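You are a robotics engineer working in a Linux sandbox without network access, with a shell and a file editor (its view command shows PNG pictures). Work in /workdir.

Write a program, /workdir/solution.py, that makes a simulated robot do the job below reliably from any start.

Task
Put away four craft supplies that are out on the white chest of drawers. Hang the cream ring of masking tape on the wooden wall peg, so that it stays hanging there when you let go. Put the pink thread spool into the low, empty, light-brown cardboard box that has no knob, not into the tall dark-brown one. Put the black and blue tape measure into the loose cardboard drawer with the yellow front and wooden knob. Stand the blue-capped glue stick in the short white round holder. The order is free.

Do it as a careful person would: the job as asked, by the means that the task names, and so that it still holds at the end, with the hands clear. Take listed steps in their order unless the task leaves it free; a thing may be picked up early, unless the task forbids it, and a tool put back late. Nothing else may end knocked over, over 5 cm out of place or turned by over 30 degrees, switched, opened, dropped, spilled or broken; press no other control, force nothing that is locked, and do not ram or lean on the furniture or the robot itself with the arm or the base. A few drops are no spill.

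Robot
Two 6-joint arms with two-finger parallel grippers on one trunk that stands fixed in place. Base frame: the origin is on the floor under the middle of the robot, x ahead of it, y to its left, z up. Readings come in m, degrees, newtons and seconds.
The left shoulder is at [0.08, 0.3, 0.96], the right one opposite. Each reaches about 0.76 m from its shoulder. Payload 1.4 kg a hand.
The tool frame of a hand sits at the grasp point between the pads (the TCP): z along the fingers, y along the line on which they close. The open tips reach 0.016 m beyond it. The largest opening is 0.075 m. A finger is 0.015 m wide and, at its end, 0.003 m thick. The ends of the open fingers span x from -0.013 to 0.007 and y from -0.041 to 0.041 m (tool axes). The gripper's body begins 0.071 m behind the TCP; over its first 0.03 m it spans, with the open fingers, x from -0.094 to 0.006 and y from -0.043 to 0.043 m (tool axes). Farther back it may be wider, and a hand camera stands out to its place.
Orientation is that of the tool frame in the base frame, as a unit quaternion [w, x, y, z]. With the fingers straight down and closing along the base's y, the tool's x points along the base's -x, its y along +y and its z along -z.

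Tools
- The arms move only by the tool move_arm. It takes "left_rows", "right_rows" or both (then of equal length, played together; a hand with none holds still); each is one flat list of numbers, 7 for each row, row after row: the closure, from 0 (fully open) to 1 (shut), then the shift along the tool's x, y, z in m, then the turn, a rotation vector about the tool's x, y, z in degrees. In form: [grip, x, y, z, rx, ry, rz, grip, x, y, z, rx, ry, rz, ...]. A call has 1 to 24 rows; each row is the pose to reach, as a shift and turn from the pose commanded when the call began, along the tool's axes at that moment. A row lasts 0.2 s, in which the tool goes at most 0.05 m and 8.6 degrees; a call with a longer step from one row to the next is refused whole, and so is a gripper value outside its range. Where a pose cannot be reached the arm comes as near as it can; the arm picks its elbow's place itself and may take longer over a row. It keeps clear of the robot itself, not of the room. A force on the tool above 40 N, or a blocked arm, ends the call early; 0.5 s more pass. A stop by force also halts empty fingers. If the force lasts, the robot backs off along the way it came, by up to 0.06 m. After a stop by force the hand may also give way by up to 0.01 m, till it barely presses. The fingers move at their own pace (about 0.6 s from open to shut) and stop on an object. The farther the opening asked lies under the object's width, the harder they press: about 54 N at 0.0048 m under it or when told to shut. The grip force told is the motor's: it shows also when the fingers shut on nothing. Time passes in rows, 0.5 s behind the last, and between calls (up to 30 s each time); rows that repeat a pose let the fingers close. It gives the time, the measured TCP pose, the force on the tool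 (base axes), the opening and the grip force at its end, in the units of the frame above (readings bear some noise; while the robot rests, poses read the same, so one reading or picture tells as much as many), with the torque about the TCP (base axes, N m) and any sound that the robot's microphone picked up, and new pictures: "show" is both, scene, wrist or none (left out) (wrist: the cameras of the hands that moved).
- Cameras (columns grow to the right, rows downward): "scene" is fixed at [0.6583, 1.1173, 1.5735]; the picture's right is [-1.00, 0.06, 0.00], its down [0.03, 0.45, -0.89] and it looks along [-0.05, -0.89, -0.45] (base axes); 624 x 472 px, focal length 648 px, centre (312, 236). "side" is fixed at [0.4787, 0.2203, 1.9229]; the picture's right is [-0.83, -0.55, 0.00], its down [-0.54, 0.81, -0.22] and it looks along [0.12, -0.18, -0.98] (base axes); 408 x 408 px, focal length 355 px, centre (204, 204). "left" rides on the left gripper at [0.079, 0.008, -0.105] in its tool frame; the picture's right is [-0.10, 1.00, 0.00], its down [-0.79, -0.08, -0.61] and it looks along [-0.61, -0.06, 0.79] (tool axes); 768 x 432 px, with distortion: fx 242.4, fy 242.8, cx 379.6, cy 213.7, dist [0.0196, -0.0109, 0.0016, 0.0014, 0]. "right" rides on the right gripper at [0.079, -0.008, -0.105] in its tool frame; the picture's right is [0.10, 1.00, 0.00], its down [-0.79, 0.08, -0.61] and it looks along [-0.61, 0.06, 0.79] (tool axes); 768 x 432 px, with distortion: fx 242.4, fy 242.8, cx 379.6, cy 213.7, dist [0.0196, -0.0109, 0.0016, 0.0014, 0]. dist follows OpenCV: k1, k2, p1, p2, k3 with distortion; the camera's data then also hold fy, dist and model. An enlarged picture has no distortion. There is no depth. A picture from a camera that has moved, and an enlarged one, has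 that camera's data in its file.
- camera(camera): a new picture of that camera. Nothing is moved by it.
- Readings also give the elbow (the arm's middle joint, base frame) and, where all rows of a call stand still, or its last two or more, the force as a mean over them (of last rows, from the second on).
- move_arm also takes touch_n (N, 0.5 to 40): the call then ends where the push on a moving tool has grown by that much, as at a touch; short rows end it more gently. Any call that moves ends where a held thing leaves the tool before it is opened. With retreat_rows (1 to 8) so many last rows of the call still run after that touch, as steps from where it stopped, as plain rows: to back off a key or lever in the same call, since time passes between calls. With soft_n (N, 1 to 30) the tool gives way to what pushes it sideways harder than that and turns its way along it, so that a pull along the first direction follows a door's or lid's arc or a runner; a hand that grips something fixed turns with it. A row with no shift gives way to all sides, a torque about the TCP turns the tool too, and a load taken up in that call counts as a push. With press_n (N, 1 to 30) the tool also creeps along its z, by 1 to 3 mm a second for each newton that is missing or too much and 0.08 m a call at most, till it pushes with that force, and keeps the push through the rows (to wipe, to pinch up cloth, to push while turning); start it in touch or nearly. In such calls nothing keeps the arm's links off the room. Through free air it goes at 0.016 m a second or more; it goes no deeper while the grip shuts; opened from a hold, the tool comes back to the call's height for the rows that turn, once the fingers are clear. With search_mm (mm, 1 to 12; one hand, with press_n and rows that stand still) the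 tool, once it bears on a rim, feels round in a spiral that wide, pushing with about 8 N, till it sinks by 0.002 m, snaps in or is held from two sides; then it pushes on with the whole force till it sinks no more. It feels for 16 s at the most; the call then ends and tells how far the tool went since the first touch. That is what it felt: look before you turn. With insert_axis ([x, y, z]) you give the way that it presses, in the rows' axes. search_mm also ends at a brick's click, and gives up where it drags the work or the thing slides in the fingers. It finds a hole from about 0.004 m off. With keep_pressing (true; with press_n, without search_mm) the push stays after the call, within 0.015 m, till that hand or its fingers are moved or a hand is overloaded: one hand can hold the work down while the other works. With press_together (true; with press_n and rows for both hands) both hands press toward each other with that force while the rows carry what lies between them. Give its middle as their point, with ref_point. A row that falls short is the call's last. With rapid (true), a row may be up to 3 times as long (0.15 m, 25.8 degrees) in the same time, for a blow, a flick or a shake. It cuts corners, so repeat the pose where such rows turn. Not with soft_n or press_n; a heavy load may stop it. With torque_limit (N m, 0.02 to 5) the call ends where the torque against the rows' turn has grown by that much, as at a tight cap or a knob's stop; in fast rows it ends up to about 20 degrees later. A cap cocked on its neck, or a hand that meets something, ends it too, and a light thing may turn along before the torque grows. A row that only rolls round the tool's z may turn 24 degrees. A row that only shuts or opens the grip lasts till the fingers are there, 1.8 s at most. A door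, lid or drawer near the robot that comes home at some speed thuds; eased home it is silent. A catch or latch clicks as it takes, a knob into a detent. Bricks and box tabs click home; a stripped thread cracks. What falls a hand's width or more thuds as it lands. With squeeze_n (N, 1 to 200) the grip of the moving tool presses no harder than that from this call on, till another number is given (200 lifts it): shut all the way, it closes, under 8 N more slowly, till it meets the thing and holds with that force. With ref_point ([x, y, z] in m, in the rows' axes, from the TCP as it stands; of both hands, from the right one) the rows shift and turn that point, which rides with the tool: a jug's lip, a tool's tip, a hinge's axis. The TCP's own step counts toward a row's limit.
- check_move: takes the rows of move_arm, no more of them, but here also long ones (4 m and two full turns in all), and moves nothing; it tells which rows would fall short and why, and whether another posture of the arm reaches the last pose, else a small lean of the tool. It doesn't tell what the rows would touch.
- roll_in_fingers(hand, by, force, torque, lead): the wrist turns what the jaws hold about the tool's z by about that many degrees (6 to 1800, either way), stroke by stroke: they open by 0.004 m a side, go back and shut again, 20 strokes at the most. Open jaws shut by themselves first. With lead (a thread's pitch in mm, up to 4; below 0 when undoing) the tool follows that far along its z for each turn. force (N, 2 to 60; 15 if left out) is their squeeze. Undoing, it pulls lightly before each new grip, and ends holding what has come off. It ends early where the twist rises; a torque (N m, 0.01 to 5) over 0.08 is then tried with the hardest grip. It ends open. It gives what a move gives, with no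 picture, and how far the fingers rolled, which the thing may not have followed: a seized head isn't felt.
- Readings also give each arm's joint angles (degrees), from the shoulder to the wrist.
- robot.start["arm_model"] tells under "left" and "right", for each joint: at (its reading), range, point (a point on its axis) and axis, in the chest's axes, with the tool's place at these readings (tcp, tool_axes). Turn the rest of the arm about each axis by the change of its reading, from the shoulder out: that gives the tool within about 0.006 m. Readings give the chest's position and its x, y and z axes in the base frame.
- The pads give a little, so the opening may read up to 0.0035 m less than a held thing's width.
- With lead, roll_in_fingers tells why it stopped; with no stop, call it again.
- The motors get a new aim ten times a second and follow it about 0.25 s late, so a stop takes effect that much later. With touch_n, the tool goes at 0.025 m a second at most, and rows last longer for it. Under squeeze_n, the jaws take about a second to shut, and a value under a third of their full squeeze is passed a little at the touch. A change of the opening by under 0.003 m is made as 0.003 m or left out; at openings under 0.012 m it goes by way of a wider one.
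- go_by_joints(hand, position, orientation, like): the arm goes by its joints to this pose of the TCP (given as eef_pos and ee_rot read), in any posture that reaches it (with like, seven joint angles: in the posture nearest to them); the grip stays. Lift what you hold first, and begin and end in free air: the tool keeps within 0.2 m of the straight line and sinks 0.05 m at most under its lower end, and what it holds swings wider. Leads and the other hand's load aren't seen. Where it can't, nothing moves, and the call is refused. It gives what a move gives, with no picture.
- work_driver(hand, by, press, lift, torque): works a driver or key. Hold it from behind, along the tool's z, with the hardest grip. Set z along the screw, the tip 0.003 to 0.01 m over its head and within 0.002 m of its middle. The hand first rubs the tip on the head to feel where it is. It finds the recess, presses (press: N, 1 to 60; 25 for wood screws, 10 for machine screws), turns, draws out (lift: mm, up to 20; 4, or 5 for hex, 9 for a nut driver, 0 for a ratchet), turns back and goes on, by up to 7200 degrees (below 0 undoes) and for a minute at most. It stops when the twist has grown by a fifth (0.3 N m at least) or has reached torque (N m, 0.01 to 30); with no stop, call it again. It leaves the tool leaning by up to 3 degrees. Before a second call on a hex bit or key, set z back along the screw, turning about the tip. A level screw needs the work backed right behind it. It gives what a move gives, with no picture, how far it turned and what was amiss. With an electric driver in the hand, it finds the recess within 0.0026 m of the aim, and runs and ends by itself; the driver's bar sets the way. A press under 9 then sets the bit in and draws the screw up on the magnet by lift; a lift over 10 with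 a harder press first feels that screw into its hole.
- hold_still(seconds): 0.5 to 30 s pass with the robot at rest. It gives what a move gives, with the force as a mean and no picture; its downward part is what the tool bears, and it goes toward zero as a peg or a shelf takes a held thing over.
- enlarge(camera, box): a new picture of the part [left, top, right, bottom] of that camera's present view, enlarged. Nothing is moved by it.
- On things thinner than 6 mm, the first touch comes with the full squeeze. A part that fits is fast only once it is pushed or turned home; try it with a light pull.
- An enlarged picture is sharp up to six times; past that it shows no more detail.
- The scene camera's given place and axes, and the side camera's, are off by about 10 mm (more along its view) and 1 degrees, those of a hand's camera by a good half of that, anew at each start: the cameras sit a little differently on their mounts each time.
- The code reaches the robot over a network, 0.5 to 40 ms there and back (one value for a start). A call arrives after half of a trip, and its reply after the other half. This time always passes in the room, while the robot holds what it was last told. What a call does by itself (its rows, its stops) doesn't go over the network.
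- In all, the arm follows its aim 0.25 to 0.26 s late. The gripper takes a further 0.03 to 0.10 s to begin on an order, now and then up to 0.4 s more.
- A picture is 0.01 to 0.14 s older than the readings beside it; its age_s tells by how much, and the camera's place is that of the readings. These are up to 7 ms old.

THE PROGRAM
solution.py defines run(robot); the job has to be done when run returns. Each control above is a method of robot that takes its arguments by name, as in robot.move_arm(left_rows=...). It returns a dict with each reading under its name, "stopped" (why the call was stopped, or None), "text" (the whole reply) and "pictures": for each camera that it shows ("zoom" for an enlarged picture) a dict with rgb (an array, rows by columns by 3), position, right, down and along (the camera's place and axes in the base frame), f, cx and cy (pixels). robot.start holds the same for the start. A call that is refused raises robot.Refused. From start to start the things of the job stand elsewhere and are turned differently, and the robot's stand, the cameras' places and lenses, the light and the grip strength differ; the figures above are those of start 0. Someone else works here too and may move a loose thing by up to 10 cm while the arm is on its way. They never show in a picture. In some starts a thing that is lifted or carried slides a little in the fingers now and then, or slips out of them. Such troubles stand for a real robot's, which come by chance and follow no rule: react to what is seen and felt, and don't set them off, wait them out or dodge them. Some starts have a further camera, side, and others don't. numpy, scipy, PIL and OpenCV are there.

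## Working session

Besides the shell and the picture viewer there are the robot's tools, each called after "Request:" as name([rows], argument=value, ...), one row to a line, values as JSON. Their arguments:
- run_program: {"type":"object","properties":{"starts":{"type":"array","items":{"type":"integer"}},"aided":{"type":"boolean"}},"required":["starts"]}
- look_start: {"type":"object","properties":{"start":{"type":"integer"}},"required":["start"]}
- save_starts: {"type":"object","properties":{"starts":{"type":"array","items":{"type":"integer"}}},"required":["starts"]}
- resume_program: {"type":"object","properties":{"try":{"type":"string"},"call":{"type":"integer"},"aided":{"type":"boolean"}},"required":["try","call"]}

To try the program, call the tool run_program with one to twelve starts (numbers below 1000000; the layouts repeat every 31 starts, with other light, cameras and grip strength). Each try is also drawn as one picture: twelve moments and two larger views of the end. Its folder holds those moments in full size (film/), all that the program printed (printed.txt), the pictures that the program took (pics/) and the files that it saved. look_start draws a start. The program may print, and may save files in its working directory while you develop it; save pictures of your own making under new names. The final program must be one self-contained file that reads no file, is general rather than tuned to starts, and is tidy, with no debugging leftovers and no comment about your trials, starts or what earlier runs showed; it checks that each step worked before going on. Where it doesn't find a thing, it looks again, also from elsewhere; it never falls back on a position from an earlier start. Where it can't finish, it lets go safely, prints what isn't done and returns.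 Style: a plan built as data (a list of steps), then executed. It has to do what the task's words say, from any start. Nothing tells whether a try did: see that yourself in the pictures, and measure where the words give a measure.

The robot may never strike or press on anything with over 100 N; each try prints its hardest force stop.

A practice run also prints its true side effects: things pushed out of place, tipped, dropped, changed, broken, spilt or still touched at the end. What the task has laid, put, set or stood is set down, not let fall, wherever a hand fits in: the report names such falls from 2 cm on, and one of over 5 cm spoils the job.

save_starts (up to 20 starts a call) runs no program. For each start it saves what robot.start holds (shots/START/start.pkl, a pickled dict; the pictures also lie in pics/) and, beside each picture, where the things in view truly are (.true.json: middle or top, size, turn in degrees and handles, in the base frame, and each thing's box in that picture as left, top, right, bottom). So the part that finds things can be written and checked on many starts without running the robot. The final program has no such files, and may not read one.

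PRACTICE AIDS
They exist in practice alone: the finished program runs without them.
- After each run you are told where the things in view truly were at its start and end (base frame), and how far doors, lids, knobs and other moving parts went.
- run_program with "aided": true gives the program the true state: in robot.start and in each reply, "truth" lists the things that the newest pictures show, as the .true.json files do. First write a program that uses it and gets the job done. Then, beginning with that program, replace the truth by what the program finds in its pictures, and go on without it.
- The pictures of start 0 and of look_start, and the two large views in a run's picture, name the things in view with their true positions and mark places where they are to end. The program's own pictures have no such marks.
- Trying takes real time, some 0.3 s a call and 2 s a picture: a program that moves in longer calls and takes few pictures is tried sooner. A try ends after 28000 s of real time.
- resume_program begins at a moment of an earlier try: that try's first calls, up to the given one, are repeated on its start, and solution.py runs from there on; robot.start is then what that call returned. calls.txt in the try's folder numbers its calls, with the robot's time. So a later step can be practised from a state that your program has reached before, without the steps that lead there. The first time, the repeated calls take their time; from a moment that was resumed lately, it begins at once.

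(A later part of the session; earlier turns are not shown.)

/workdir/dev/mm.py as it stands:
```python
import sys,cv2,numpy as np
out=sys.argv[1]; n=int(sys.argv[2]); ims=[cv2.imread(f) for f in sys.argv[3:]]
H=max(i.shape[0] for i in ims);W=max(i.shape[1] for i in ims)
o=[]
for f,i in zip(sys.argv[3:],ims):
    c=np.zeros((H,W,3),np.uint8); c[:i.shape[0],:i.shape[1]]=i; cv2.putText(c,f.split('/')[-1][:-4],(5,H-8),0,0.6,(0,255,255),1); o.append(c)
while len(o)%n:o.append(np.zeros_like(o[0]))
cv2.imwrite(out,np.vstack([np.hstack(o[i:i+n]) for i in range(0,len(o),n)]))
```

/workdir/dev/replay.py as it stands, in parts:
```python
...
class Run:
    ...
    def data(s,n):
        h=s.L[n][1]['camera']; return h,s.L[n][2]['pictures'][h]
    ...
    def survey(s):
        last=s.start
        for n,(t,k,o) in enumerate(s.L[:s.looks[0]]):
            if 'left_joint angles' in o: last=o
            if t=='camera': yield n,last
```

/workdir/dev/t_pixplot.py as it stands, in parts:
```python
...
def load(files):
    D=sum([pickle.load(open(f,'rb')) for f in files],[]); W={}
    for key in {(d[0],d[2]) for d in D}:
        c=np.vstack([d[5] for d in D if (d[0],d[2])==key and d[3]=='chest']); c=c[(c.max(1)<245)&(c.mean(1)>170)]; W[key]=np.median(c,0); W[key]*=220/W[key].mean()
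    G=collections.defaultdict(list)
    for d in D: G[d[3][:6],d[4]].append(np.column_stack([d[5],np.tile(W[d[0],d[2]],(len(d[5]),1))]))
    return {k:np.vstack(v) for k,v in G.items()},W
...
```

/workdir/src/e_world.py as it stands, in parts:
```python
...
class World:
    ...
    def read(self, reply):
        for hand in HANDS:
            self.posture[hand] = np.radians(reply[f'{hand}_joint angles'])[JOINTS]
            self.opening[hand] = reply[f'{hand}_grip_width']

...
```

Request:
run_program(starts=[62,65,70,84,40,41], aided=true)

```text
start 62: the program ran to its end; ended at 771 s after 437 calls; force stops 0; side effects: none; picture: runs/009_start62/film.png
truly, at the start (base frame, m): masking tape middle [0.63, 0.16, 0.852], turned -90.0 degrees; wall peg top [0.842, 0.305, 1.121], turned -90.0 degrees; thread spool middle [0.57, -0.02, 0.86], turned -90.0 degrees; brown cardboard box middle [0.67, -0.12, 0.865], turned -90.0 degrees; tape measure middle [0.49, 0.179, 0.873], turned 0.0 degrees; unfitted cardboard drawer middle [0.492, 0.07, 0.867], turned -90.0 degrees; glue stick middle [0.47, -0.07, 0.888], turned -90.0 degrees; short cardboard holder top [0.53, -0.16, 0.843], turned -90.0 degrees; index card middle [0.5, -0.28, 0.84], turned -88.0 degrees; sticky label middle [0.5, -0.41, 0.841], turned -90.0 degrees; label backing card middle [0.5, -0.41, 0.84], turned -90.0 degrees; short cardboard holder middle [0.53, -0.16, 0.887], turned -90.0 degrees; pencil middle [0.27, 0.418, 0.764], turned -4.0 degrees; rubber stamp middle [0.63, -0.27, 0.879], turned -90.0 degrees; pencilled card middle [0.3, 0.505, 0.761], turned -4.0 degrees; press platen middle [0.56, 0.51, 0.848], slid to 0.0 (shut 0.0, open 0.056)
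truly, at the end (base frame, m): masking tape middle [0.615, 0.171, 0.852], turned -28.0 degrees; wall peg top [0.842, 0.305, 1.121], turned -90.0 degrees; thread spool middle [0.477, -0.212, 0.86], turned 176.0 degrees; brown cardboard box middle [0.67, -0.12, 0.865], turned -90.0 degrees; tape measure middle [0.503, 0.068, 0.877], turned 0.0 degrees; unfitted cardboard drawer middle [0.492, 0.07, 0.867], turned -90.0 degrees; glue stick middle [0.534, -0.157, 0.892], turned -98.0 degrees; short cardboard holder top [0.53, -0.16, 0.843], turned -90.0 degrees; index card middle [0.5, -0.28, 0.84], turned -88.0 degrees; pencil middle [0.27, 0.418, 0.764], turned -4.0 degrees; sticky label middle [0.5, -0.41, 0.841], turned -90.0 degrees; label backing card middle [0.5, -0.41, 0.84], turned -90.0 degrees; press screw handle middle [0.56, 0.489, 0.998], turned to 0.0 degrees (shut 0.0, open 2520.0); short cardboard holder middle [0.53, -0.16, 0.887], turned -90.0 degrees; pencilled card middle [0.3, 0.505, 0.761], turned -4.0 degrees; eraser middle [0.195, 0.515, 0.766], turned -80.0 degrees
truly, parts that move: press platen slides from 0 (shut) to 56 (open) mm: 0 at the start, 0 to 0 on the way, 0 at the end; press screw handle turns from 0 (shut) to 2520 (open) degrees: 0 at the start, 0 to 0 on the way, 0 at the end; red cardboard drawer slides from 0 (shut) to 82 (open) mm: 0 at the start, 0 to 0 on the way, 0 at the end; top left craft chest drawer slides from 0 (shut) to 373 (open) mm: 0 at the start, 0 to 0 on the way, 0 at the end; second left craft chest drawer slides from 0 (shut) to 373 (open) mm: 0 at the start, 0 to 0 on the way, 0 at the end; top right craft chest drawer slides from 0 (shut) to 373 (open) mm: 0 at the start, 0 to 0 on the way, 0 at the end
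Setback: something is in the way.
Setback: something is in the way.
Setback: something is in the way.
Setback: something is in the way.
Setback: something is in the way.
Setback: something is in the way.
Setback: something is in the way.
Setback: something is in the way.
Setback: something is in the way.
Setback: something is in the way.
Setback: something is in the way.
Setback: something is in the way.
Setback: something is in the way.
Setback: something is in the way.
Setback: something is in the way.
Setback: something is in the way.
Setback: something is in the way.
Setback: something is in the way.
Setback: something is in the way.
Setback: something is in the way.
Setback: something is in the way.
Setback: something is in the way.
Setback: something is in the way.
Setback: something is in the way.
Setback: something is in the way.
Setback: something is in the way.
Setback: something is in the way.
Setback: something is in the way.
Setback: something is in the way.
Setback: something is in the way.
Setback: something is in the way.
Setback: something is in the way.
Setback: something is in the way.
Setback: something is in the way.
Setback: something is in the way.
Setback: something is in the way.
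Setback: something is in the way.
Setback: something is in the way.
Setback: something is in the way.
Done: put the tape measure into the drawer.
Done: stand the glue stick in the holder.
Not done: put the thread spool into the box.
Not done: hang the masking tape on the peg.

start 65: the program ran to its end; ended at 934 s after 424 calls; force stops 0; side effects: none; picture: runs/009_start65/film.png
truly, at the start (base frame, m): masking tape middle [0.58, 0.11, 0.852], turned -90.0 degrees; wall peg top [0.792, 0.255, 1.121], turned -90.0 degrees; thread spool middle [0.663, -0.061, 0.86], turned -121.0 degrees; brown cardboard box middle [0.571, -0.054, 0.865], turned 94.0 degrees; tape measure middle [0.453, 0.127, 0.873], turned -59.0 degrees; unfitted cardboard drawer middle [0.431, 0.02, 0.867], turned -99.0 degrees; glue stick middle [0.399, -0.212, 0.888], turned -74.0 degrees; short cardboard holder top [0.48, -0.21, 0.843], turned -90.0 degrees; index card middle [0.45, -0.33, 0.84], turned -88.0 degrees; press platen middle [0.51, 0.46, 0.848], slid to 0.0 (shut 0.0, open 0.056); short cardboard holder middle [0.48, -0.21, 0.887], turned -90.0 degrees; press screw handle middle [0.51, 0.439, 0.998], turned to 0.0 degrees (shut 0.0, open 2520.0); sticky label middle [0.45, -0.46, 0.841], turned -90.0 degrees; label backing card middle [0.45, -0.46, 0.84], turned -90.0 degrees; pencil middle [0.22, 0.368, 0.764], turned -4.0 degrees; pencilled card middle [0.25, 0.455, 0.761], turned -4.0 degrees
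truly, at the end (base frame, m): masking tape middle [0.614, 0.114, 0.852], turned -72.0 degrees; wall peg top [0.792, 0.255, 1.121], turned -90.0 degrees; thread spool middle [0.663, -0.061, 0.86], turned -121.0 degrees; brown cardboard box middle [0.588, -0.142, 0.865], turned 95.0 degrees; tape measure middle [0.44, 0.017, 0.877], turned -13.0 degrees; unfitted cardboard drawer middle [0.431, 0.02, 0.867], turned -99.0 degrees; glue stick middle [0.486, -0.213, 0.892], turned -73.0 degrees; short cardboard holder top [0.48, -0.21, 0.843], turned -90.0 degrees; press screw handle middle [0.51, 0.439, 0.998], turned to 0.0 degrees (shut 0.0, open 2520.0); index card middle [0.45, -0.33, 0.84], turned -88.0 degrees; short cardboard holder middle [0.48, -0.21, 0.887], turned -90.0 degrees; pencil middle [0.22, 0.368, 0.764], turned -4.0 degrees; sticky label middle [0.45, -0.46, 0.841], turned -90.0 degrees; label backing card middle [0.45, -0.46, 0.84], turned -90.0 degrees; pencilled card middle [0.25, 0.455, 0.761], turned -4.0 degrees; press platen middle [0.51, 0.46, 0.848], slid to 0.0 (shut 0.0, open 0.056)
truly, parts that move: press platen slides from 0 (shut) to 56 (open) mm: 0 at the start, 0 to 0 on the way, 0 at the end; press screw handle turns from 0 (shut) to 2520 (open) degrees: 0 at the start, 0 to 0 on the way, 0 at the end; red cardboard drawer slides from 0 (shut) to 82 (open) mm: 0 at the start, 0 to 0 on the way, 0 at the end; brown cardboard drawer slides from 0 (shut) to 82 (open) mm: 0 at the start, 0 to 0 on the way, 0 at the end; top left craft chest drawer slides from 0 (shut) to 373 (open) mm: 0 at the start, 0 to 0 on the way, 0 at the end; second left craft chest drawer slides from 0 (shut) to 373 (open) mm: 0 at the start, 0 to 0 on the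 way, 0 at the end
Setback: something is in the way.
Setback: something is in the way.
Setback: something is in the way.
Setback: something is in the way.
Setback: something is in the way.
Setback: something is in the way.
Setback: something is in the way.
Setback: something is in the way.
Setback: something is in the way.
Setback: something is in the way.
Setback: something is in the way.
Setback: something is in the way.
Setback: something is in the way.
Setback: something is in the way.
Setback: something is in the way.
Setback: something is in the way.
Setback: something is in the way.
Setback: something is in the way.
Setback: something is in the way.
Setback: something is in the way.
Setback: something is in the way.
Setback: something is in the way.
Setback: something is in the way.
Setback: something is in the way.
Setback: something is in the way.
Setback: something is in the way.
Setback: something is in the way.
Setback: something is in the way.
Setback: something is in the way.
Setback: something is in the way.
Setback: something is in the way.
Setback: something is in the way.
Setback: something is in the way.
Setback: something is in the way.
Setback: something is in the way.
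Setback: something is in the way.
Done: put the tape measure into the drawer.
Done: stand the glue stick in the holder.
Not done: put the thread spool into the box.
Not done: hang the masking tape on the peg.

start 70: the program ran to its end; ended at 538 s after 276 calls; force stops 0; side effects: none; picture: runs/009_start70/film.png
truly, at the start (base frame, m): masking tape middle [0.53, 0.16, 0.852], turned -90.0 degrees; wall peg top [0.742, 0.305, 1.121], turned -90.0 degrees; thread spool middle [0.47, -0.02, 0.86], turned -90.0 degrees; brown cardboard box middle [0.57, -0.12, 0.865], turned -90.0 degrees; tape measure middle [0.39, 0.179, 0.873], turned 0.0 degrees; unfitted cardboard drawer middle [0.392, 0.07, 0.867], turned -90.0 degrees; glue stick middle [0.37, -0.07, 0.888], turned -90.0 degrees; short cardboard holder top [0.43, -0.16, 0.843], turned -90.0 degrees; index card middle [0.4, -0.28, 0.84], turned -88.0 degrees; sticky label middle [0.4, -0.41, 0.841], turned -90.0 degrees; label backing card middle [0.4, -0.41, 0.84], turned -90.0 degrees; rubber stamp middle [0.53, -0.27, 0.879], turned -90.0 degrees; short cardboard holder middle [0.43, -0.16, 0.887], turned -90.0 degrees; ink pad middle [0.58, -0.39, 0.848], turned -90.0 degrees; press platen middle [0.46, 0.51, 0.848], slid to 0.0 (shut 0.0, open 0.056); press screw handle middle [0.46, 0.489, 0.998], turned to 0.0 degrees (shut 0.0, open 2520.0)
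truly, at the end (base frame, m): masking tape middle [0.743, 0.305, 1.082], turned -89.0 degrees; wall peg top [0.742, 0.305, 1.121], turned -90.0 degrees; thread spool middle [0.418, -0.048, 0.86], turned -134.0 degrees; brown cardboard box middle [0.57, -0.12, 0.865], turned -90.0 degrees; tape measure middle [0.402, 0.07, 0.877], turned 0.0 degrees; unfitted cardboard drawer middle [0.392, 0.07, 0.867], turned -90.0 degrees; glue stick middle [0.43, -0.159, 0.892], turned -90.0 degrees; short cardboard holder top [0.43, -0.16, 0.843], turned -90.0 degrees; index card middle [0.4, -0.28, 0.84], turned -88.0 degrees; press screw handle middle [0.46, 0.489, 0.998], turned to 0.0 degrees (shut 0.0, open 2520.0); short cardboard holder middle [0.43, -0.16, 0.887], turned -90.0 degrees; sticky label middle [0.4, -0.41, 0.841], turned -90.0 degrees; label backing card middle [0.4, -0.41, 0.84], turned -90.0 degrees; rubber stamp middle [0.53, -0.27, 0.879], turned -90.0 degrees; cardboard offcut middle [0.399, -0.518, 0.846], turned -88.0 degrees; pencil middle [0.17, 0.418, 0.764], turned -4.0 degrees
truly, parts that move: press platen slides from 0 (shut) to 56 (open) mm: 0 at the start, 0 to 0 on the way, 0 at the end; press screw handle turns from 0 (shut) to 2520 (open) degrees: 0 at the start, 0 to 0 on the way, 0 at the end; top right craft chest drawer slides from 0 (shut) to 373 (open) mm: 0 at the start, 0 to 0 on the way, 0 at the end; top left craft chest drawer slides from 0 (shut) to 373 (open) mm: 0 at the start, 0 to 0 on the way, 0 at the end; second left craft chest drawer slides from 0 (shut) to 373 (open) mm: 0 at the start, 0 to 0 on the way, 0 at the end
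Setback: there is no way to take the glue.
Setback: there is no way to take the glue.
Setback: there is no way to take the glue.
Setback: there is no way to take the glue.
Setback: something is in the way.
Setback: something is in the way.
Setback: something is in the way.
Setback: something is in the way.
Setback: something is in the way.
Setback: something is in the way.
Setback: something is in the way.
Setback: something is in the way.
Setback: something is in the way.
Setback: something is in the way.
Setback: something is in the way.
Setback: something is in the way.
Setback: something is in the way.
Setback: something is in the way.
Setback: something is in the way.
Setback: something is in the way.
Done: put the tape measure into the drawer.
Done: stand the glue stick in the holder.
Not done: put the thread spool into the box.
Done: hang the masking tape on the peg.

start 84: the program ran to its end; ended at 963 s after 556 calls; force stops 0; side effects: none; picture: runs/009_start84/film.png
truly, at the start (base frame, m): masking tape middle [0.575, 0.083, 0.852], turned 14.0 degrees; wall peg top [0.792, 0.255, 1.121], turned -90.0 degrees; thread spool middle [0.555, -0.09, 0.86], turned -172.0 degrees; brown cardboard box middle [0.64, -0.215, 0.865], turned -100.0 degrees; tape measure middle [0.423, 0.104, 0.873], turned 2.0 degrees; unfitted cardboard drawer middle [0.446, 0.011, 0.867], turned -179.0 degrees; glue stick middle [0.5, -0.088, 0.888], turned 61.0 degrees; short cardboard holder top [0.48, -0.21, 0.843], turned -90.0 degrees; index card middle [0.45, -0.33, 0.84], turned -88.0 degrees; press platen middle [0.51, 0.46, 0.848], slid to 0.0 (shut 0.0, open 0.056); short cardboard holder middle [0.48, -0.21, 0.887], turned -90.0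 degrees; press screw handle middle [0.51, 0.439, 0.998], turned to 0.0 degrees (shut 0.0, open 2520.0); sticky label middle [0.45, -0.46, 0.841], turned -90.0 degrees; label backing card middle [0.45, -0.46, 0.84], turned -90.0 degrees; pencil middle [0.22, 0.368, 0.764], turned -4.0 degrees; pencilled card middle [0.25, 0.455, 0.761], turned -4.0 degrees
truly, at the end (base frame, m): masking tape middle [0.559, 0.118, 0.852], turned 101.0 degrees; wall peg top [0.792, 0.255, 1.121], turned -90.0 degrees; thread spool middle [0.426, -0.143, 0.86], turned -170.0 degrees; brown cardboard box middle [0.64, -0.215, 0.865], turned -100.0 degrees; tape measure middle [0.471, 0.117, 0.873], turned -86.0 degrees; unfitted cardboard drawer middle [0.446, 0.011, 0.867], turned -179.0 degrees; glue stick middle [0.481, -0.206, 0.892], turned 63.0 degrees; short cardboard holder top [0.48, -0.21, 0.843], turned -90.0 degrees; press screw handle middle [0.51, 0.439, 0.998], turned to 0.0 degrees (shut 0.0, open 2520.0); index card middle [0.45, -0.33, 0.84], turned -88.0 degrees; short cardboard holder middle [0.48, -0.21, 0.887], turned -90.0 degrees; pencil middle [0.22, 0.368, 0.764], turned -4.0 degrees; sticky label middle [0.45, -0.46, 0.841], turned -90.0 degrees; label backing card middle [0.45, -0.46, 0.84], turned -90.0 degrees; pencilled card middle [0.25, 0.455, 0.761], turned -4.0 degrees; press platen middle [0.51, 0.46, 0.848], slid to 0.0 (shut 0.0, open 0.056)
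truly, parts that move: press platen slides from 0 (shut) to 56 (open) mm: 0 at the start, 0 to 0 on the way, 0 at the end; press screw handle turns from 0 (shut) to 2520 (open) degrees: 0 at the start, 0 to 0 on the way, 0 at the end; red cardboard drawer slides from 0 (shut) to 82 (open) mm: 0 at the start, 0 to 0 on the way, 0 at the end; brown cardboard drawer slides from 0 (shut) to 82 (open) mm: 0 at the start, 0 to 0 on the way, 0 at the end; top left craft chest drawer slides from 0 (shut) to 373 (open) mm: 0 at the start, 0 to 0 on the way, 0 at the end; second left craft chest drawer slides from 0 (shut) to 373 (open) mm: 0 at the start, 0 to 0 on the way, 0 at the end
Setback: something is in the way.
Setback: something is in the way.
Setback: something is in the way.
Setback: something is in the way.
Setback: something is in the way.
Setback: something is in the way.
Setback: something is in the way.
Setback: something is in the way.
Setback: the peg is not where it was.
Setback: something is in the way.
Setback: something is in the way.
Setback: something is in the way.
Setback: something is in the way.
Setback: something is in the way.
Setback: something is in the way.
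Setback: something is in the way.
Setback: something is in the way.
Setback: something is in the way.
Setback: something is in the way.
Setback: something is in the way.
Setback: something is in the way.
Setback: something is in the way.
Setback: something is in the way.
Setback: something is in the way.
Setback: something is in the way.
Setback: something is in the way.
Setback: something is in the way.
Setback: something is in the way.
Setback: something is in the way.
Setback: something is in the way.
Setback: something is in the way.
Setback: something is in the way.
Setback: something is in the way.
Setback: something is in the way.
Setback: something is in the way.
Setback: something is in the way.
Setback: something is in the way.
Setback: something is in the way.
Setback: something is in the way.
Setback: something is in the way.
Setback: something is in the way.
Setback: something is in the way.
Setback: something is in the way.
Setback: something is in the way.
Setback: something is in the way.
Setback: something is in the way.
Setback: something is in the way.
Setback: something is in the way.
Not done: put the tape measure into the drawer.
Done: stand the glue stick in the holder.
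Not done: put the thread spool into the box.
Not done: hang the masking tape on the peg.

start 40: the program ran to its end; ended at 660 s after 222 calls; force stops 0; side effects: none; picture: runs/009_start40/film.png
truly, at the start (base frame, m): masking tape middle [0.58, 0.11, 0.852], turned -90.0 degrees; wall peg top [0.792, 0.255, 1.121], turned -90.0 degrees; thread spool middle [0.52, -0.07, 0.86], turned -90.0 degrees; brown cardboard box middle [0.62, -0.17, 0.865], turned -90.0 degrees; tape measure middle [0.44, 0.129, 0.873], turned 0.0 degrees; unfitted cardboard drawer middle [0.442, 0.02, 0.867], turned -90.0 degrees; glue stick middle [0.42, -0.12, 0.888], turned -90.0 degrees; short cardboard holder top [0.48, -0.21, 0.843], turned -90.0 degrees; index card middle [0.45, -0.33, 0.84], turned -88.0 degrees; short cardboard holder middle [0.48, -0.21, 0.887], turned -90.0 degrees; press platen middle [0.51, 0.46, 0.848], slid to 0.0 (shut 0.0, open 0.056); press screw handle middle [0.51, 0.439, 0.998], turned to 0.0 degrees (shut 0.0, open 2520.0); sticky label middle [0.45, -0.46, 0.841], turned -90.0 degrees; label backing card middle [0.45, -0.46, 0.84], turned -90.0 degrees; pencil middle [0.22, 0.368, 0.764], turned -4.0 degrees; pencilled card middle [0.25, 0.455, 0.761], turned -4.0 degrees
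truly, at the end (base frame, m): masking tape middle [0.801, 0.256, 1.081], turned -93.0 degrees; wall peg top [0.792, 0.255, 1.121], turned -90.0 degrees; thread spool middle [0.52, -0.07, 0.86], turned -90.0 degrees; brown cardboard box middle [0.62, -0.17, 0.865], turned -90.0 degrees; tape measure middle [0.44, 0.129, 0.873], turned 0.0 degrees; unfitted cardboard drawer middle [0.442, 0.02, 0.867], turned -90.0 degrees; glue stick middle [0.484, -0.208, 0.892], turned -59.0 degrees; short cardboard holder top [0.48, -0.21, 0.843], turned -90.0 degrees; press screw handle middle [0.51, 0.439, 0.998], turned to 0.0 degrees (shut 0.0, open 2520.0); index card middle [0.45, -0.33, 0.84], turned -88.0 degrees; short cardboard holder middle [0.48, -0.21, 0.887], turned -90.0 degrees; pencil middle [0.22, 0.368, 0.764], turned -4.0 degrees; sticky label middle [0.45, -0.46, 0.841], turned -90.0 degrees; label backing card middle [0.45, -0.46, 0.84], turned -90.0 degrees; pencilled card middle [0.25, 0.455, 0.761], turned -4.0 degrees; press platen middle [0.51, 0.46, 0.848], slid to 0.0 (shut 0.0, open 0.056)
truly, parts that move: press platen slides from 0 (shut) to 56 (open) mm: 0 at the start, 0 to 0 on the way, 0 at the end; press screw handle turns from 0 (shut) to 2520 (open) degrees: 0 at the start, 0 to 0 on the way, 0 at the end; red cardboard drawer slides from 0 (shut) to 82 (open) mm: 0 at the start, 0 to 0 on the way, 0 at the end; brown cardboard drawer slides from 0 (shut) to 82 (open) mm: 0 at the start, 0 to 0 on the way, 0 at the end; top left craft chest drawer slides from 0 (shut) to 373 (open) mm: 0 at the start, 0 to 0 on the way, 0 at the end; second left craft chest drawer slides from 0 (shut) to 373 (open) mm: 0 at the start, 0 to 0 on the way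, 0 at the end
Setback: there is no way to take the measure.
Setback: there is no way to take the measure.
Setback: there is no way to take the measure.
Setback: there is no way to take the measure.
Setback: there is no way to take the measure.
Setback: there is no way to take the measure.
Setback: there is no way to take the measure.
Setback: there is no way to take the measure.
Setback: something is in the way.
Cannot find the box.
Setback: the tall box is not where it was.
Setback: something is in the way.
Setback: the ring is not where it was.
Setback: there is no way to take the measure.
Setback: there is no way to take the measure.
Setback: there is no way to take the measure.
Setback: there is no way to take the measure.
Setback: there is no way to take the measure.
Setback: there is no way to take the measure.
Setback: there is no way to take the measure.
Setback: there is no way to take the measure.
Setback: the glue does not show.
Cannot find the box.
Not done: put the tape measure into the drawer.
Not done: stand the glue stick in the holder.
Not done: put the thread spool into the box.
Done: hang the masking tape on the peg.

start 41: the program ran to its end; ended at 652 s after 348 calls; force stops 0; side effects: none; picture: runs/009_start41/film.png
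truly, at the start (base frame, m): masking tape middle [0.58, 0.11, 0.852], turned -90.0 degrees; wall peg top [0.792, 0.255, 1.121], turned -90.0 degrees; thread spool middle [0.52, -0.07, 0.86], turned -90.0 degrees; brown cardboard box middle [0.62, -0.17, 0.865], turned -90.0 degrees; tape measure middle [0.44, 0.129, 0.873], turned 0.0 degrees; unfitted cardboard drawer middle [0.442, 0.02, 0.867], turned -90.0 degrees; glue stick middle [0.42, -0.12, 0.888], turned -90.0 degrees; short cardboard holder top [0.48, -0.21, 0.843], turned -90.0 degrees; index card middle [0.45, -0.33, 0.84], turned -88.0 degrees; short cardboard holder middle [0.48, -0.21, 0.887], turned -90.0 degrees; press platen middle [0.51, 0.46, 0.848], slid to 0.0 (shut 0.0, open 0.056); press screw handle middle [0.51, 0.439, 0.998], turned to 0.0 degrees (shut 0.0, open 2520.0); sticky label middle [0.45, -0.46, 0.841], turned -90.0 degrees; label backing card middle [0.45, -0.46, 0.84], turned -90.0 degrees; pencil middle [0.22, 0.368, 0.764], turned -4.0 degrees; pencilled card middle [0.25, 0.455, 0.761], turned -4.0 degrees
truly, at the end (base frame, m): masking tape middle [0.628, 0.026, 0.852], turned -90.0 degrees; wall peg top [0.792, 0.255, 1.121], turned -90.0 degrees; thread spool middle [0.633, -0.173, 0.864], turned -179.0 degrees; brown cardboard box middle [0.619, -0.171, 0.865], turned -91.0 degrees; tape measure middle [0.455, 0.018, 0.877], turned 0.0 degrees; unfitted cardboard drawer middle [0.442, 0.02, 0.867], turned -90.0 degrees; glue stick middle [0.48, -0.208, 0.892], turned -94.0 degrees; short cardboard holder top [0.48, -0.21, 0.843], turned -90.0 degrees; press screw handle middle [0.51, 0.439, 0.998], turned to 0.0 degrees (shut 0.0, open 2520.0); index card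 middle [0.45, -0.33, 0.84], turned -88.0 degrees; short cardboard holder middle [0.48, -0.21, 0.887], turned -90.0 degrees; sticky label middle [0.45, -0.46, 0.841], turned -90.0 degrees; pencil middle [0.22, 0.368, 0.764], turned -4.0 degrees; label backing card middle [0.45, -0.46, 0.84], turned -90.0 degrees; pencilled card middle [0.25, 0.455, 0.761], turned -4.0 degrees; rubber stamp middle [0.58, -0.32, 0.879], turned -90.0 degrees
truly, parts that move: press platen slides from 0 (shut) to 56 (open) mm: 0 at the start, 0 to 0 on the way, 0 at the end; press screw handle turns from 0 (shut) to 2520 (open) degrees: 0 at the start, 0 to 0 on the way, 0 at the end; brown cardboard drawer slides from 0 (shut) to 82 (open) mm: 0 at the start, 0 to 0 on the way, 0 at the end; top left craft chest drawer slides from 0 (shut) to 373 (open) mm: 0 at the start, 0 to 0 on the way, 0 at the end; second left craft chest drawer slides from 0 (shut) to 373 (open) mm: 0 at the start, 0 to 0 on the way, 0 at the end
Setback: something is in the way.
Setback: something is in the way.
Setback: something is in the way.
Setback: something is in the way.
Setback: something is in the way.
Setback: something is in the way.
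Setback: something is in the way.
Setback: something is in the way.
Setback: something is in the way.
Setback: something is in the way.
Setback: something is in the way.
Setback: the ring is not where it was.
Setback: something is in the way.
Setback: something is in the way.
Setback: something is in the way.
Setback: something is in the way.
Setback: something is in the way.
Setback: something is in the way.
Setback: something is in the way.
Setback: something is in the way.
Setback: something is in the way.
Setback: something is in the way.
Setback: something is in the way.
Setback: something is in the way.
Setback: something is in the way.
Setback: something is in the way.
Done: put the tape measure into the drawer.
Done: stand the glue stick in the holder.
Done: put the thread spool into the box.
Not done: hang the masking tape on the peg.
```

```bash
cd /workdir; cut -c1-230 runs/009_start41/dev.txt | grep -n -B6 -m3 'SETBACK' ; python - <<'EOF'
import pickle
L=pickle.load(open('runs/009_start41/log.pkl','rb'))
k=0
for n,(t,kw,o) in enumerate(L):
    if t=='move_arm' and o['stopped']:
        print(n,o['text'][:900]); k+=1
        if k>0: break
EOF
```

```text
108-[ 48] ROUTE right room 30
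109-[ 48]   #70 r t153.4 10 rows to [ -38.9 -108.9  -42. ] [-0.3  0.8  2.2] F [-4.2 -0.4 -2.4] w24.1 g22 
110-[ 50] LOOK #71 spo 0.7/0.20 *glu 0.9/0.35(1 -2 -1|2/2) mea 0.5/0.26 rin 0.8/0.54 tum 0.6/0.45 hol 0.7/0.24 tal 0.3/0.12 dra 0.6/0.33 box 0.4/0.28 sta 0.8/0.25
111-[ 50]   #72 r t155.8 5 rows to [ 8.9 -3.3 19.7] [0.7 1.1 0.1] F [-0.3  1.2 -1.7] w24.1 g22 stopped in row 3 (right hand): the force on the tool changed by as much as was asked; the commanded pose now lies on the row's line, as far
112-[ 50]   #73 r t157.2 4 rows to [ 2.4 -0.9  8.7] [ 0.5 -0.1 -0.1] F [-2.   0.1 -2.9] w24.1 g22 stopped in row 4 (right hand): the force on the tool changed by as much as was asked; the commanded pose now lies on the row's line, as 
113-[ 50]    off [ 0.5 -0.9  6.8] [-0.1 -0.1  0.1]
114:[ 50] SETBACK something is in the way
--
120-[ 53]   #77 r t163.6 4 rows to [-1.8  1.4 -1. ] [ 0.2 -0.7  0.3] F [ 1.4 -0.4 -0.4] w24.1 g22 
121-[ 53]    off [ 0.2 -0.6 -0.9] [-0.1  0.4  0.4]
122-[ 54] LOOK #78 spo 0.7/0.18 *glu 0.9/0.34(0 -2 0|2/3) mea 0.5/0.30 rin 0.8/0.52 tum 0.5/0.49 hol 0.7/0.22 dra 0.6/0.31 box 0.4/0.27 sta 0.8/0.25
123-[ 54]   #79 r t165.7 6 rows to [14.8 -0.2 42.7] [ 0.1 -0.3  0.3] F [-1.4  0.  -2.3] w24.1 g21 stopped in row 2 (right hand): the force on the tool changed by as much as was asked; the commanded pose now lies on the row's line, as 
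124-[ 54]   #80 r t166.6 5 rows to [11.4  0.6 32.5] [ 0.1 -0.6  0.3] F [-0.3 -0.5 -0.9] w24.1 g22 stopped in row 2 (right hand): the force on the tool changed by as much as was asked; the commanded pose now lies on the row's line, as 
125-[ 54]    off [-1.6 -3.1 28.7] [-0.1  0.7  0.2]
126:[ 54] SETBACK something is in the way
--
182-[ 77]   #116 r t233.7 12 rows to [ -12.6 -141.5    9.5] [33.8 -0.2 45.8] F [-8.4 -2.3 -3.2] w28.1 g21 
183-[ 77] LOOK #117 *spo 0.8/0.26(0 0 -1|1/2) tum 0.4/0.47 box 0.7/0.36 sta 0.4/0.25
184-[ 77]   #118 r t235.6 5 rows to [13.6 -6.6 19.8] [ 1.6  1.4 -0.4] F [-13.8  -4.1  -4.8] w28.1 g21 stopped in row 3 (right hand): the force on the tool changed by as much as was asked; the commanded pose now lies on the row's line,
185-[ 77]   #119 r t237.3 5 rows to [ 9.1 -5.9 17.4] [ 1.1  0.7 -0.1] F [1.2 0.2 1.5] w28.1 g21 
186-[ 77]   #120 r t238.5 4 rows to [ 4.3 -1.3  3.8] [-0.   0.  -0.2] F [ 0.   0.3 -0.3] w28.1 g21 stopped in row 4 (right hand): the force on the tool changed by as much as was asked; the commanded pose now lies on the row's line, as
187-[ 77]    off [-1.1 -0.8 -1.3] [-0.1  0.9 -0.2]
188:[ 77] SETBACK something is in the way
44 t: 99.1
left_eef_pos: [0.4412, 0.0228, 0.9294]
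left_ee_rot: [0.175, 0.061, 0.982, 0.022]
left_wrist_force: [-4.2, 3.3, -3.3]
left_wrist_torque: [0.01, 0.04, 0.02]
left_grip_width: 0.0319
left_grasp_force: 33.6
left_joint angles: [38.1, 40.7, 0.0, 60.4, 63.4, 103.4, 29.2]
left_elbow: [0.211, 0.181, 1.1601]
right_eef_pos: [0.2815, -0.3024, 1.0721]
right_ee_rot: [0.257, -0.004, 0.966, -0.006]
right_wrist_force: [-0.1, 0.3, 0.0]
right_wrist_torque: [-0.01, 0.02, 0.0]
right_grip_width: 0.075
right_grasp_force: 0.1
right_joint angles: [-0.1, -24.6, 0.0, 104.4, 70.4, 90.5, -0.7]
right_elbow: [-0.0298, -0.3001, 1.2]
left joints allow a turn about the tool's z of: [150.0, -90.0]
chest position: [0.0, 0.0001, 0.9601]
chest axes: [[1.0, 0.0, 0.0], [0.0, 1.0, 0.0], [0.0, 0.0, 1.0]]
stopped in row 3 (left hand): the force on the tool changed by as much as was asked; the commanded pose now lies on the
```

```bash
cd /workdir && cut -c1-330 runs/009_start40/dev.txt | grep -v '\]   #' | head -40
```

```text
[  0]    off [-0.2 -0.9 -6.3] [ 0.   1.  -0.2]
[  0]    off [-1.6 -0.5 -5. ] [-0.   0.8 -0.1]
[  4]    put tumbler [378.6 -81.4  65. ] tilt 0 ()
[  4]    put peg [440.3  76.  263.7] tilt 0 ()
[  4]    put glue [  55.5 -299.3   48.8] tilt 0 ()
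[ 11]    put drawer [  82.  -159.1   27.5] tilt 0 ()
[ 11]    put ring [220.7 -68.8  12.5] tilt 0 ()
[ 11]    put holder [ 120.7 -391.1   47.5] tilt 0 ()
[ 11]    put spool [ 160.  -249.8   20. ] tilt 0 ()
[ 14] LOOK #19 spo 0.3/0.18(10 -1 0|0/0) glu 0.9/0.42(9 0 1|0/0) rin 0.6/0.27(9 -1 1|0/0) tum 0.4/0.35 hol 0.7/0.43(10 -1 1|2/0) dra 0.8/0.32(8 0 1|0/0)
[ 14] ROUTE left room 30
[ 15] LOOK #21 spo 0.6/0.18(10 -1 0|0/0) glu 0.9/0.44(9 0 1|0/0) rin 0.9/0.33(9 -1 1|0/0) tum 0.8/0.28 hol 0.8/0.18(10 -1 1|2/0) dra 0.6/0.23(8 0 1|0/0)
[ 16]    put measure [ 477.1 -282.3   33.2] tilt 0 ()
[ 16] ROUTE left room 30
[ 18] LOOK #23 spo 0.6/0.22(11 -1 0|0/0) glu 0.7/0.40(9 0 1|0/0) mea 0.9/0.19(405 -234 0|0/1) rin 0.9/0.37(9 -1 1|0/0) tum 0.7/0.35 hol 0.5/0.23(10 -1 1|2/0) dra 0.7/0.26(8 0 1|0/0)
[ 20]    put stamp [ 219.2 -496.3   40. ] tilt 0 ()
[ 20] ROUTE left room 30
[ 21] LOOK #25 spo 0.4/0.24(10 -1 0|0/0) glu 0.9/0.46(9 0 1|0/0) mea 0.7/0.19(405 -234 0|0/1) rin 0.9/0.35(9 -1 1|0/0) tum 0.8/0.38 hol 0.7/0.39(9 -1 1|2/0) dra 0.6/0.38(8 0 1|0/0)
[ 22] ROUTE left room 30
[ 22] ROUTE right room 30
[ 24] LOOK #28 spo 0.5/0.18(10 -1 0|0/0) glu 0.9/0.28(9 0 1|0/0) !mea 0.9/0.00(405 -234 0|0/1) rin 0.9/0.08(9 -1 1|0/0) tum 0.8/0.31 hol 0.9/0.11 dra 0.5/0.24(8 0 1|0/0) sta 0.8/0.15 peg 0.9/0.23
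[ 25] ROUTE right room 30
[ 27] LOOK #30 spo 0.6/0.23(10 -1 0|0/0) glu 0.9/0.35(9 0 1|0/0) !mea 0.0/0.00(405 -234 0|0/1) rin 0.9/0.09(9 -1 1|0/0) tum 0.8/0.22 dra 0.7/0.20(8 0 1|0/0) peg 1.0/0.28
[ 28] ROUTE right room 30
[ 30] LOOK #32 spo 0.5/0.20(10 -1 0|1/0) !mea 0.9/0.00(405 -234 0|0/1) rin 0.8/0.11(9 -1 1|0/0) tum 0.8/0.19 hol 0.5/0.21(9 -0 1|2/0) dra 0.3/0.23(8 0 1|0/0) sta 0.7/0.14 peg 0.7/0.21
[ 31] ROUTE right room 30
[ 31] ROUTE left room 30
[ 33] LOOK #35 spo 0.4/0.22(10 -1 0|1/0) glu 0.9/0.44(9 0 1|0/0) mea 0.6/0.15(405 -234 0|0/1) rin 0.9/0.35(9 -1 1|0/0) tum 0.8/0.40 hol 0.7/0.40(9 -0 1|2/0) dra 0.8/0.32(8 0 1|0/0)
[ 34] ROUTE left room 30
[ 35] LOOK #38 spo 0.5/0.16(10 -1 0|1/0) glu 0.8/0.37(9 -0 1|0/0) mea 0.8/0.16(406 -233 0|0/1) rin 0.9/0.37(9 -1 1|0/0) tum 0.6/0.32 hol 0.7/0.24(9 -1 1|2/0) dra 0.8/0.26(8 0 1|0/0) sta 0.7/0.16
[ 37] ROUTE left room 30
[ 37] ROUTE right room 30
[ 39] LOOK #42 spo 0.3/0.11(10 -1 0|1/0) glu 0.9/0.25(9 -0 1|0/0) !mea 0.9/0.00(406 -233 0|0/1) rin 0.7/0.14(9 -1 1|0/0) tum 0.6/0.31 hol 0.8/0.16(9 -0 1|2/0) dra 0.8/0.27(8 -0 1|0/0) sta 0.8/0.11
[ 41]    put measure [416.9 -39.   33.2] tilt 0 ()
[ 41] ROUTE right room 30
[ 43] LOOK #45 spo 0.5/0.15(10 -1 0|1/0) glu 0.8/0.20(9 -0 1|0/0) rin 0.9/0.12(9 -1 1|0/0) tum 0.8/0.31 hol 0.9/0.13(9 -1 1|2/0) dra 0.7/0.19(8 -0 1|0/0) sta 0.6/0.12 peg 0.7/0.29
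[ 44] BEARINGS missing {'tall box', 'box'} spool[ 162.5 -249.4    0.4] glue[  61.4 -298.9    0.3] measure[416.9 -39.    0. ] ring[221.3 -69.3   0.4] tumbler[379.6 -79.1   0.3] holder[ 119.9 -387.8    0.2] drawer[  90.9 -158.7    0.2] stamp[ 220.5 -498.6   -0. ] peg[482.6  75.3 274.3]
[ 55] SETBACK there is no way to take the measure
[ 57] LOOK #46 spo 0.5/0.17(10 -1 0|1/0) glu 0.8/0.21(9 -0 1|0/0) !mea 0.1/0.00(345 11 0|0/1) rin 0.9/0.15(9 -1 1|0/0) tum 0.8/0.32 hol 0.9/0.13(10 -1 1|2/0) dra 0.7/0.18(8 -0 1|0/0) sta 0.6/0.12 peg 0.7/0.29
[ 57] ROUTE right room 30
```

```bash
cd /workdir && python dev/mm.py view/a.png 2 runs/009_start40/look_019.jpg runs/009_start40/look_023.jpg runs/009_start40/look_028.jpg runs/009_start40/look_042.jpg; ls runs/009_start40/pics | head
```

```text
000_left.json
000_left.png
000_right.json
000_right.png
000_scene.json
000_scene.png
000_side.json
000_side.png
007_left.json
007_left.png
```

View /workdir/view/a.png

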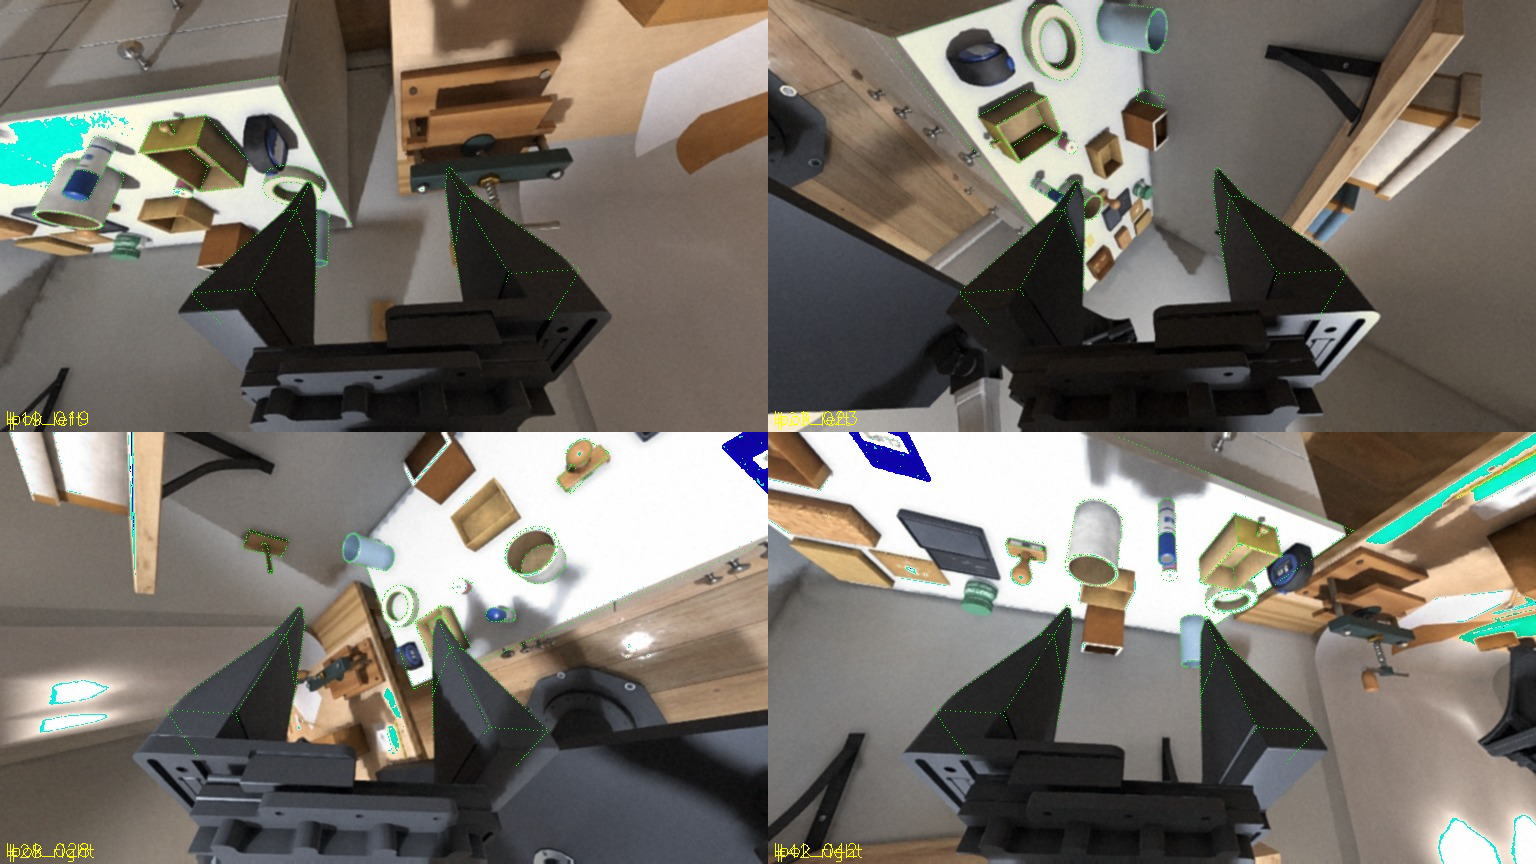

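```bash
cd /workdir && export OMP_NUM_THREADS=1 OPENBLAS_NUM_THREADS=1; ls runs/009_start40/pics | sed -n 9,20p; cat > dev/t_w2.py <<'EOF'
exec(open('/workdir/dev/replay.py').read())
for d in sys.argv[1:]:
    R=Run(d); out=[]
    for n,_ in R.survey():
        h,D=R.data(n); rgb=D['rgb'].astype(float)
        out.append('%s sat%.2f p98 %s'%(h[0],(rgb.max(-1)>250).mean(),np.percentile(rgb.reshape(-1,3),97,axis=0)))
    print(d,R.white,*out)
EOF
python dev/t_w2.py 009_start40 009_start41 009_start62 009_start65 009_start70 009_start84; python dev/mm.py view/a.png 2 $(ls runs/009_start40/pics/*.png | sed -n 5,8p)
```

```text
007_left.json
007_left.png
011_left.json
011_left.png
016_right.json
016_right.png
020_right.json
020_right.png
024_left.json
024_left.png
028_left.json
028_left.png
009_start40 {'left': array([0.942, 0.979, 1.078], dtype=float32), 'right': array([0.941, 0.981, 1.078], dtype=float32)} l sat0.00 p98 [236. 240. 241.] l sat0.01 p98 [229. 236. 249.] r sat0.14 p98 [253. 255. 255.] r sat0.15 p98 [255. 255. 255.]
009_start41 {'left': array([0.978, 0.995, 1.027], dtype=float32), 'right': array([0.986, 0.985, 1.029], dtype=float32)} l sat0.06 p98 [254. 254. 255.] l sat0.02 p98 [235. 238. 247.] r sat0.00 p98 [234. 232. 234.] r sat0.02 p98 [245. 242. 247.]
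009_start62 {'left': array([0.968, 0.972, 1.06 ], dtype=float32), 'right': array([0.947, 0.975, 1.078], dtype=float32)} l sat0.10 p98 [255. 255. 255.] l sat0.03 p98 [231. 228. 249.] r sat0.08 p98 [238. 243. 255.] r sat0.00 p98 [214. 219. 236.]
009_start65 {'left': array([0.968, 0.992, 1.04 ], dtype=float32), 'right': array([0.958, 0.992, 1.051], dtype=float32)} l sat0.04 p98 [237. 244. 254.] l sat0.01 p98 [230. 230. 242.] r sat0.00 p98 [214. 220. 231.] r sat0.00 p98 [223. 229. 242.]
009_start70 {'left': array([0.973, 0.984, 1.042], dtype=float32), 'right': array([0.997, 0.987, 1.016], dtype=float32)} l sat0.00 p98 [224. 226. 234.] l sat0.03 p98 [233. 235. 250.] r sat0.01 p98 [231. 227. 232.] r sat0.01 p98 [236. 232. 237.]
009_start84 {'left': array([0.958, 0.984, 1.058], dtype=float32), 'right': array([0.957, 0.976, 1.066], dtype=float32)} l sat0.00 p98 [220. 226. 239.] l sat0.04 p98 [229. 236. 253.] r sat0.08 p98 [244. 249. 255.] r sat0.15 p98 [255. 255. 255.]
```

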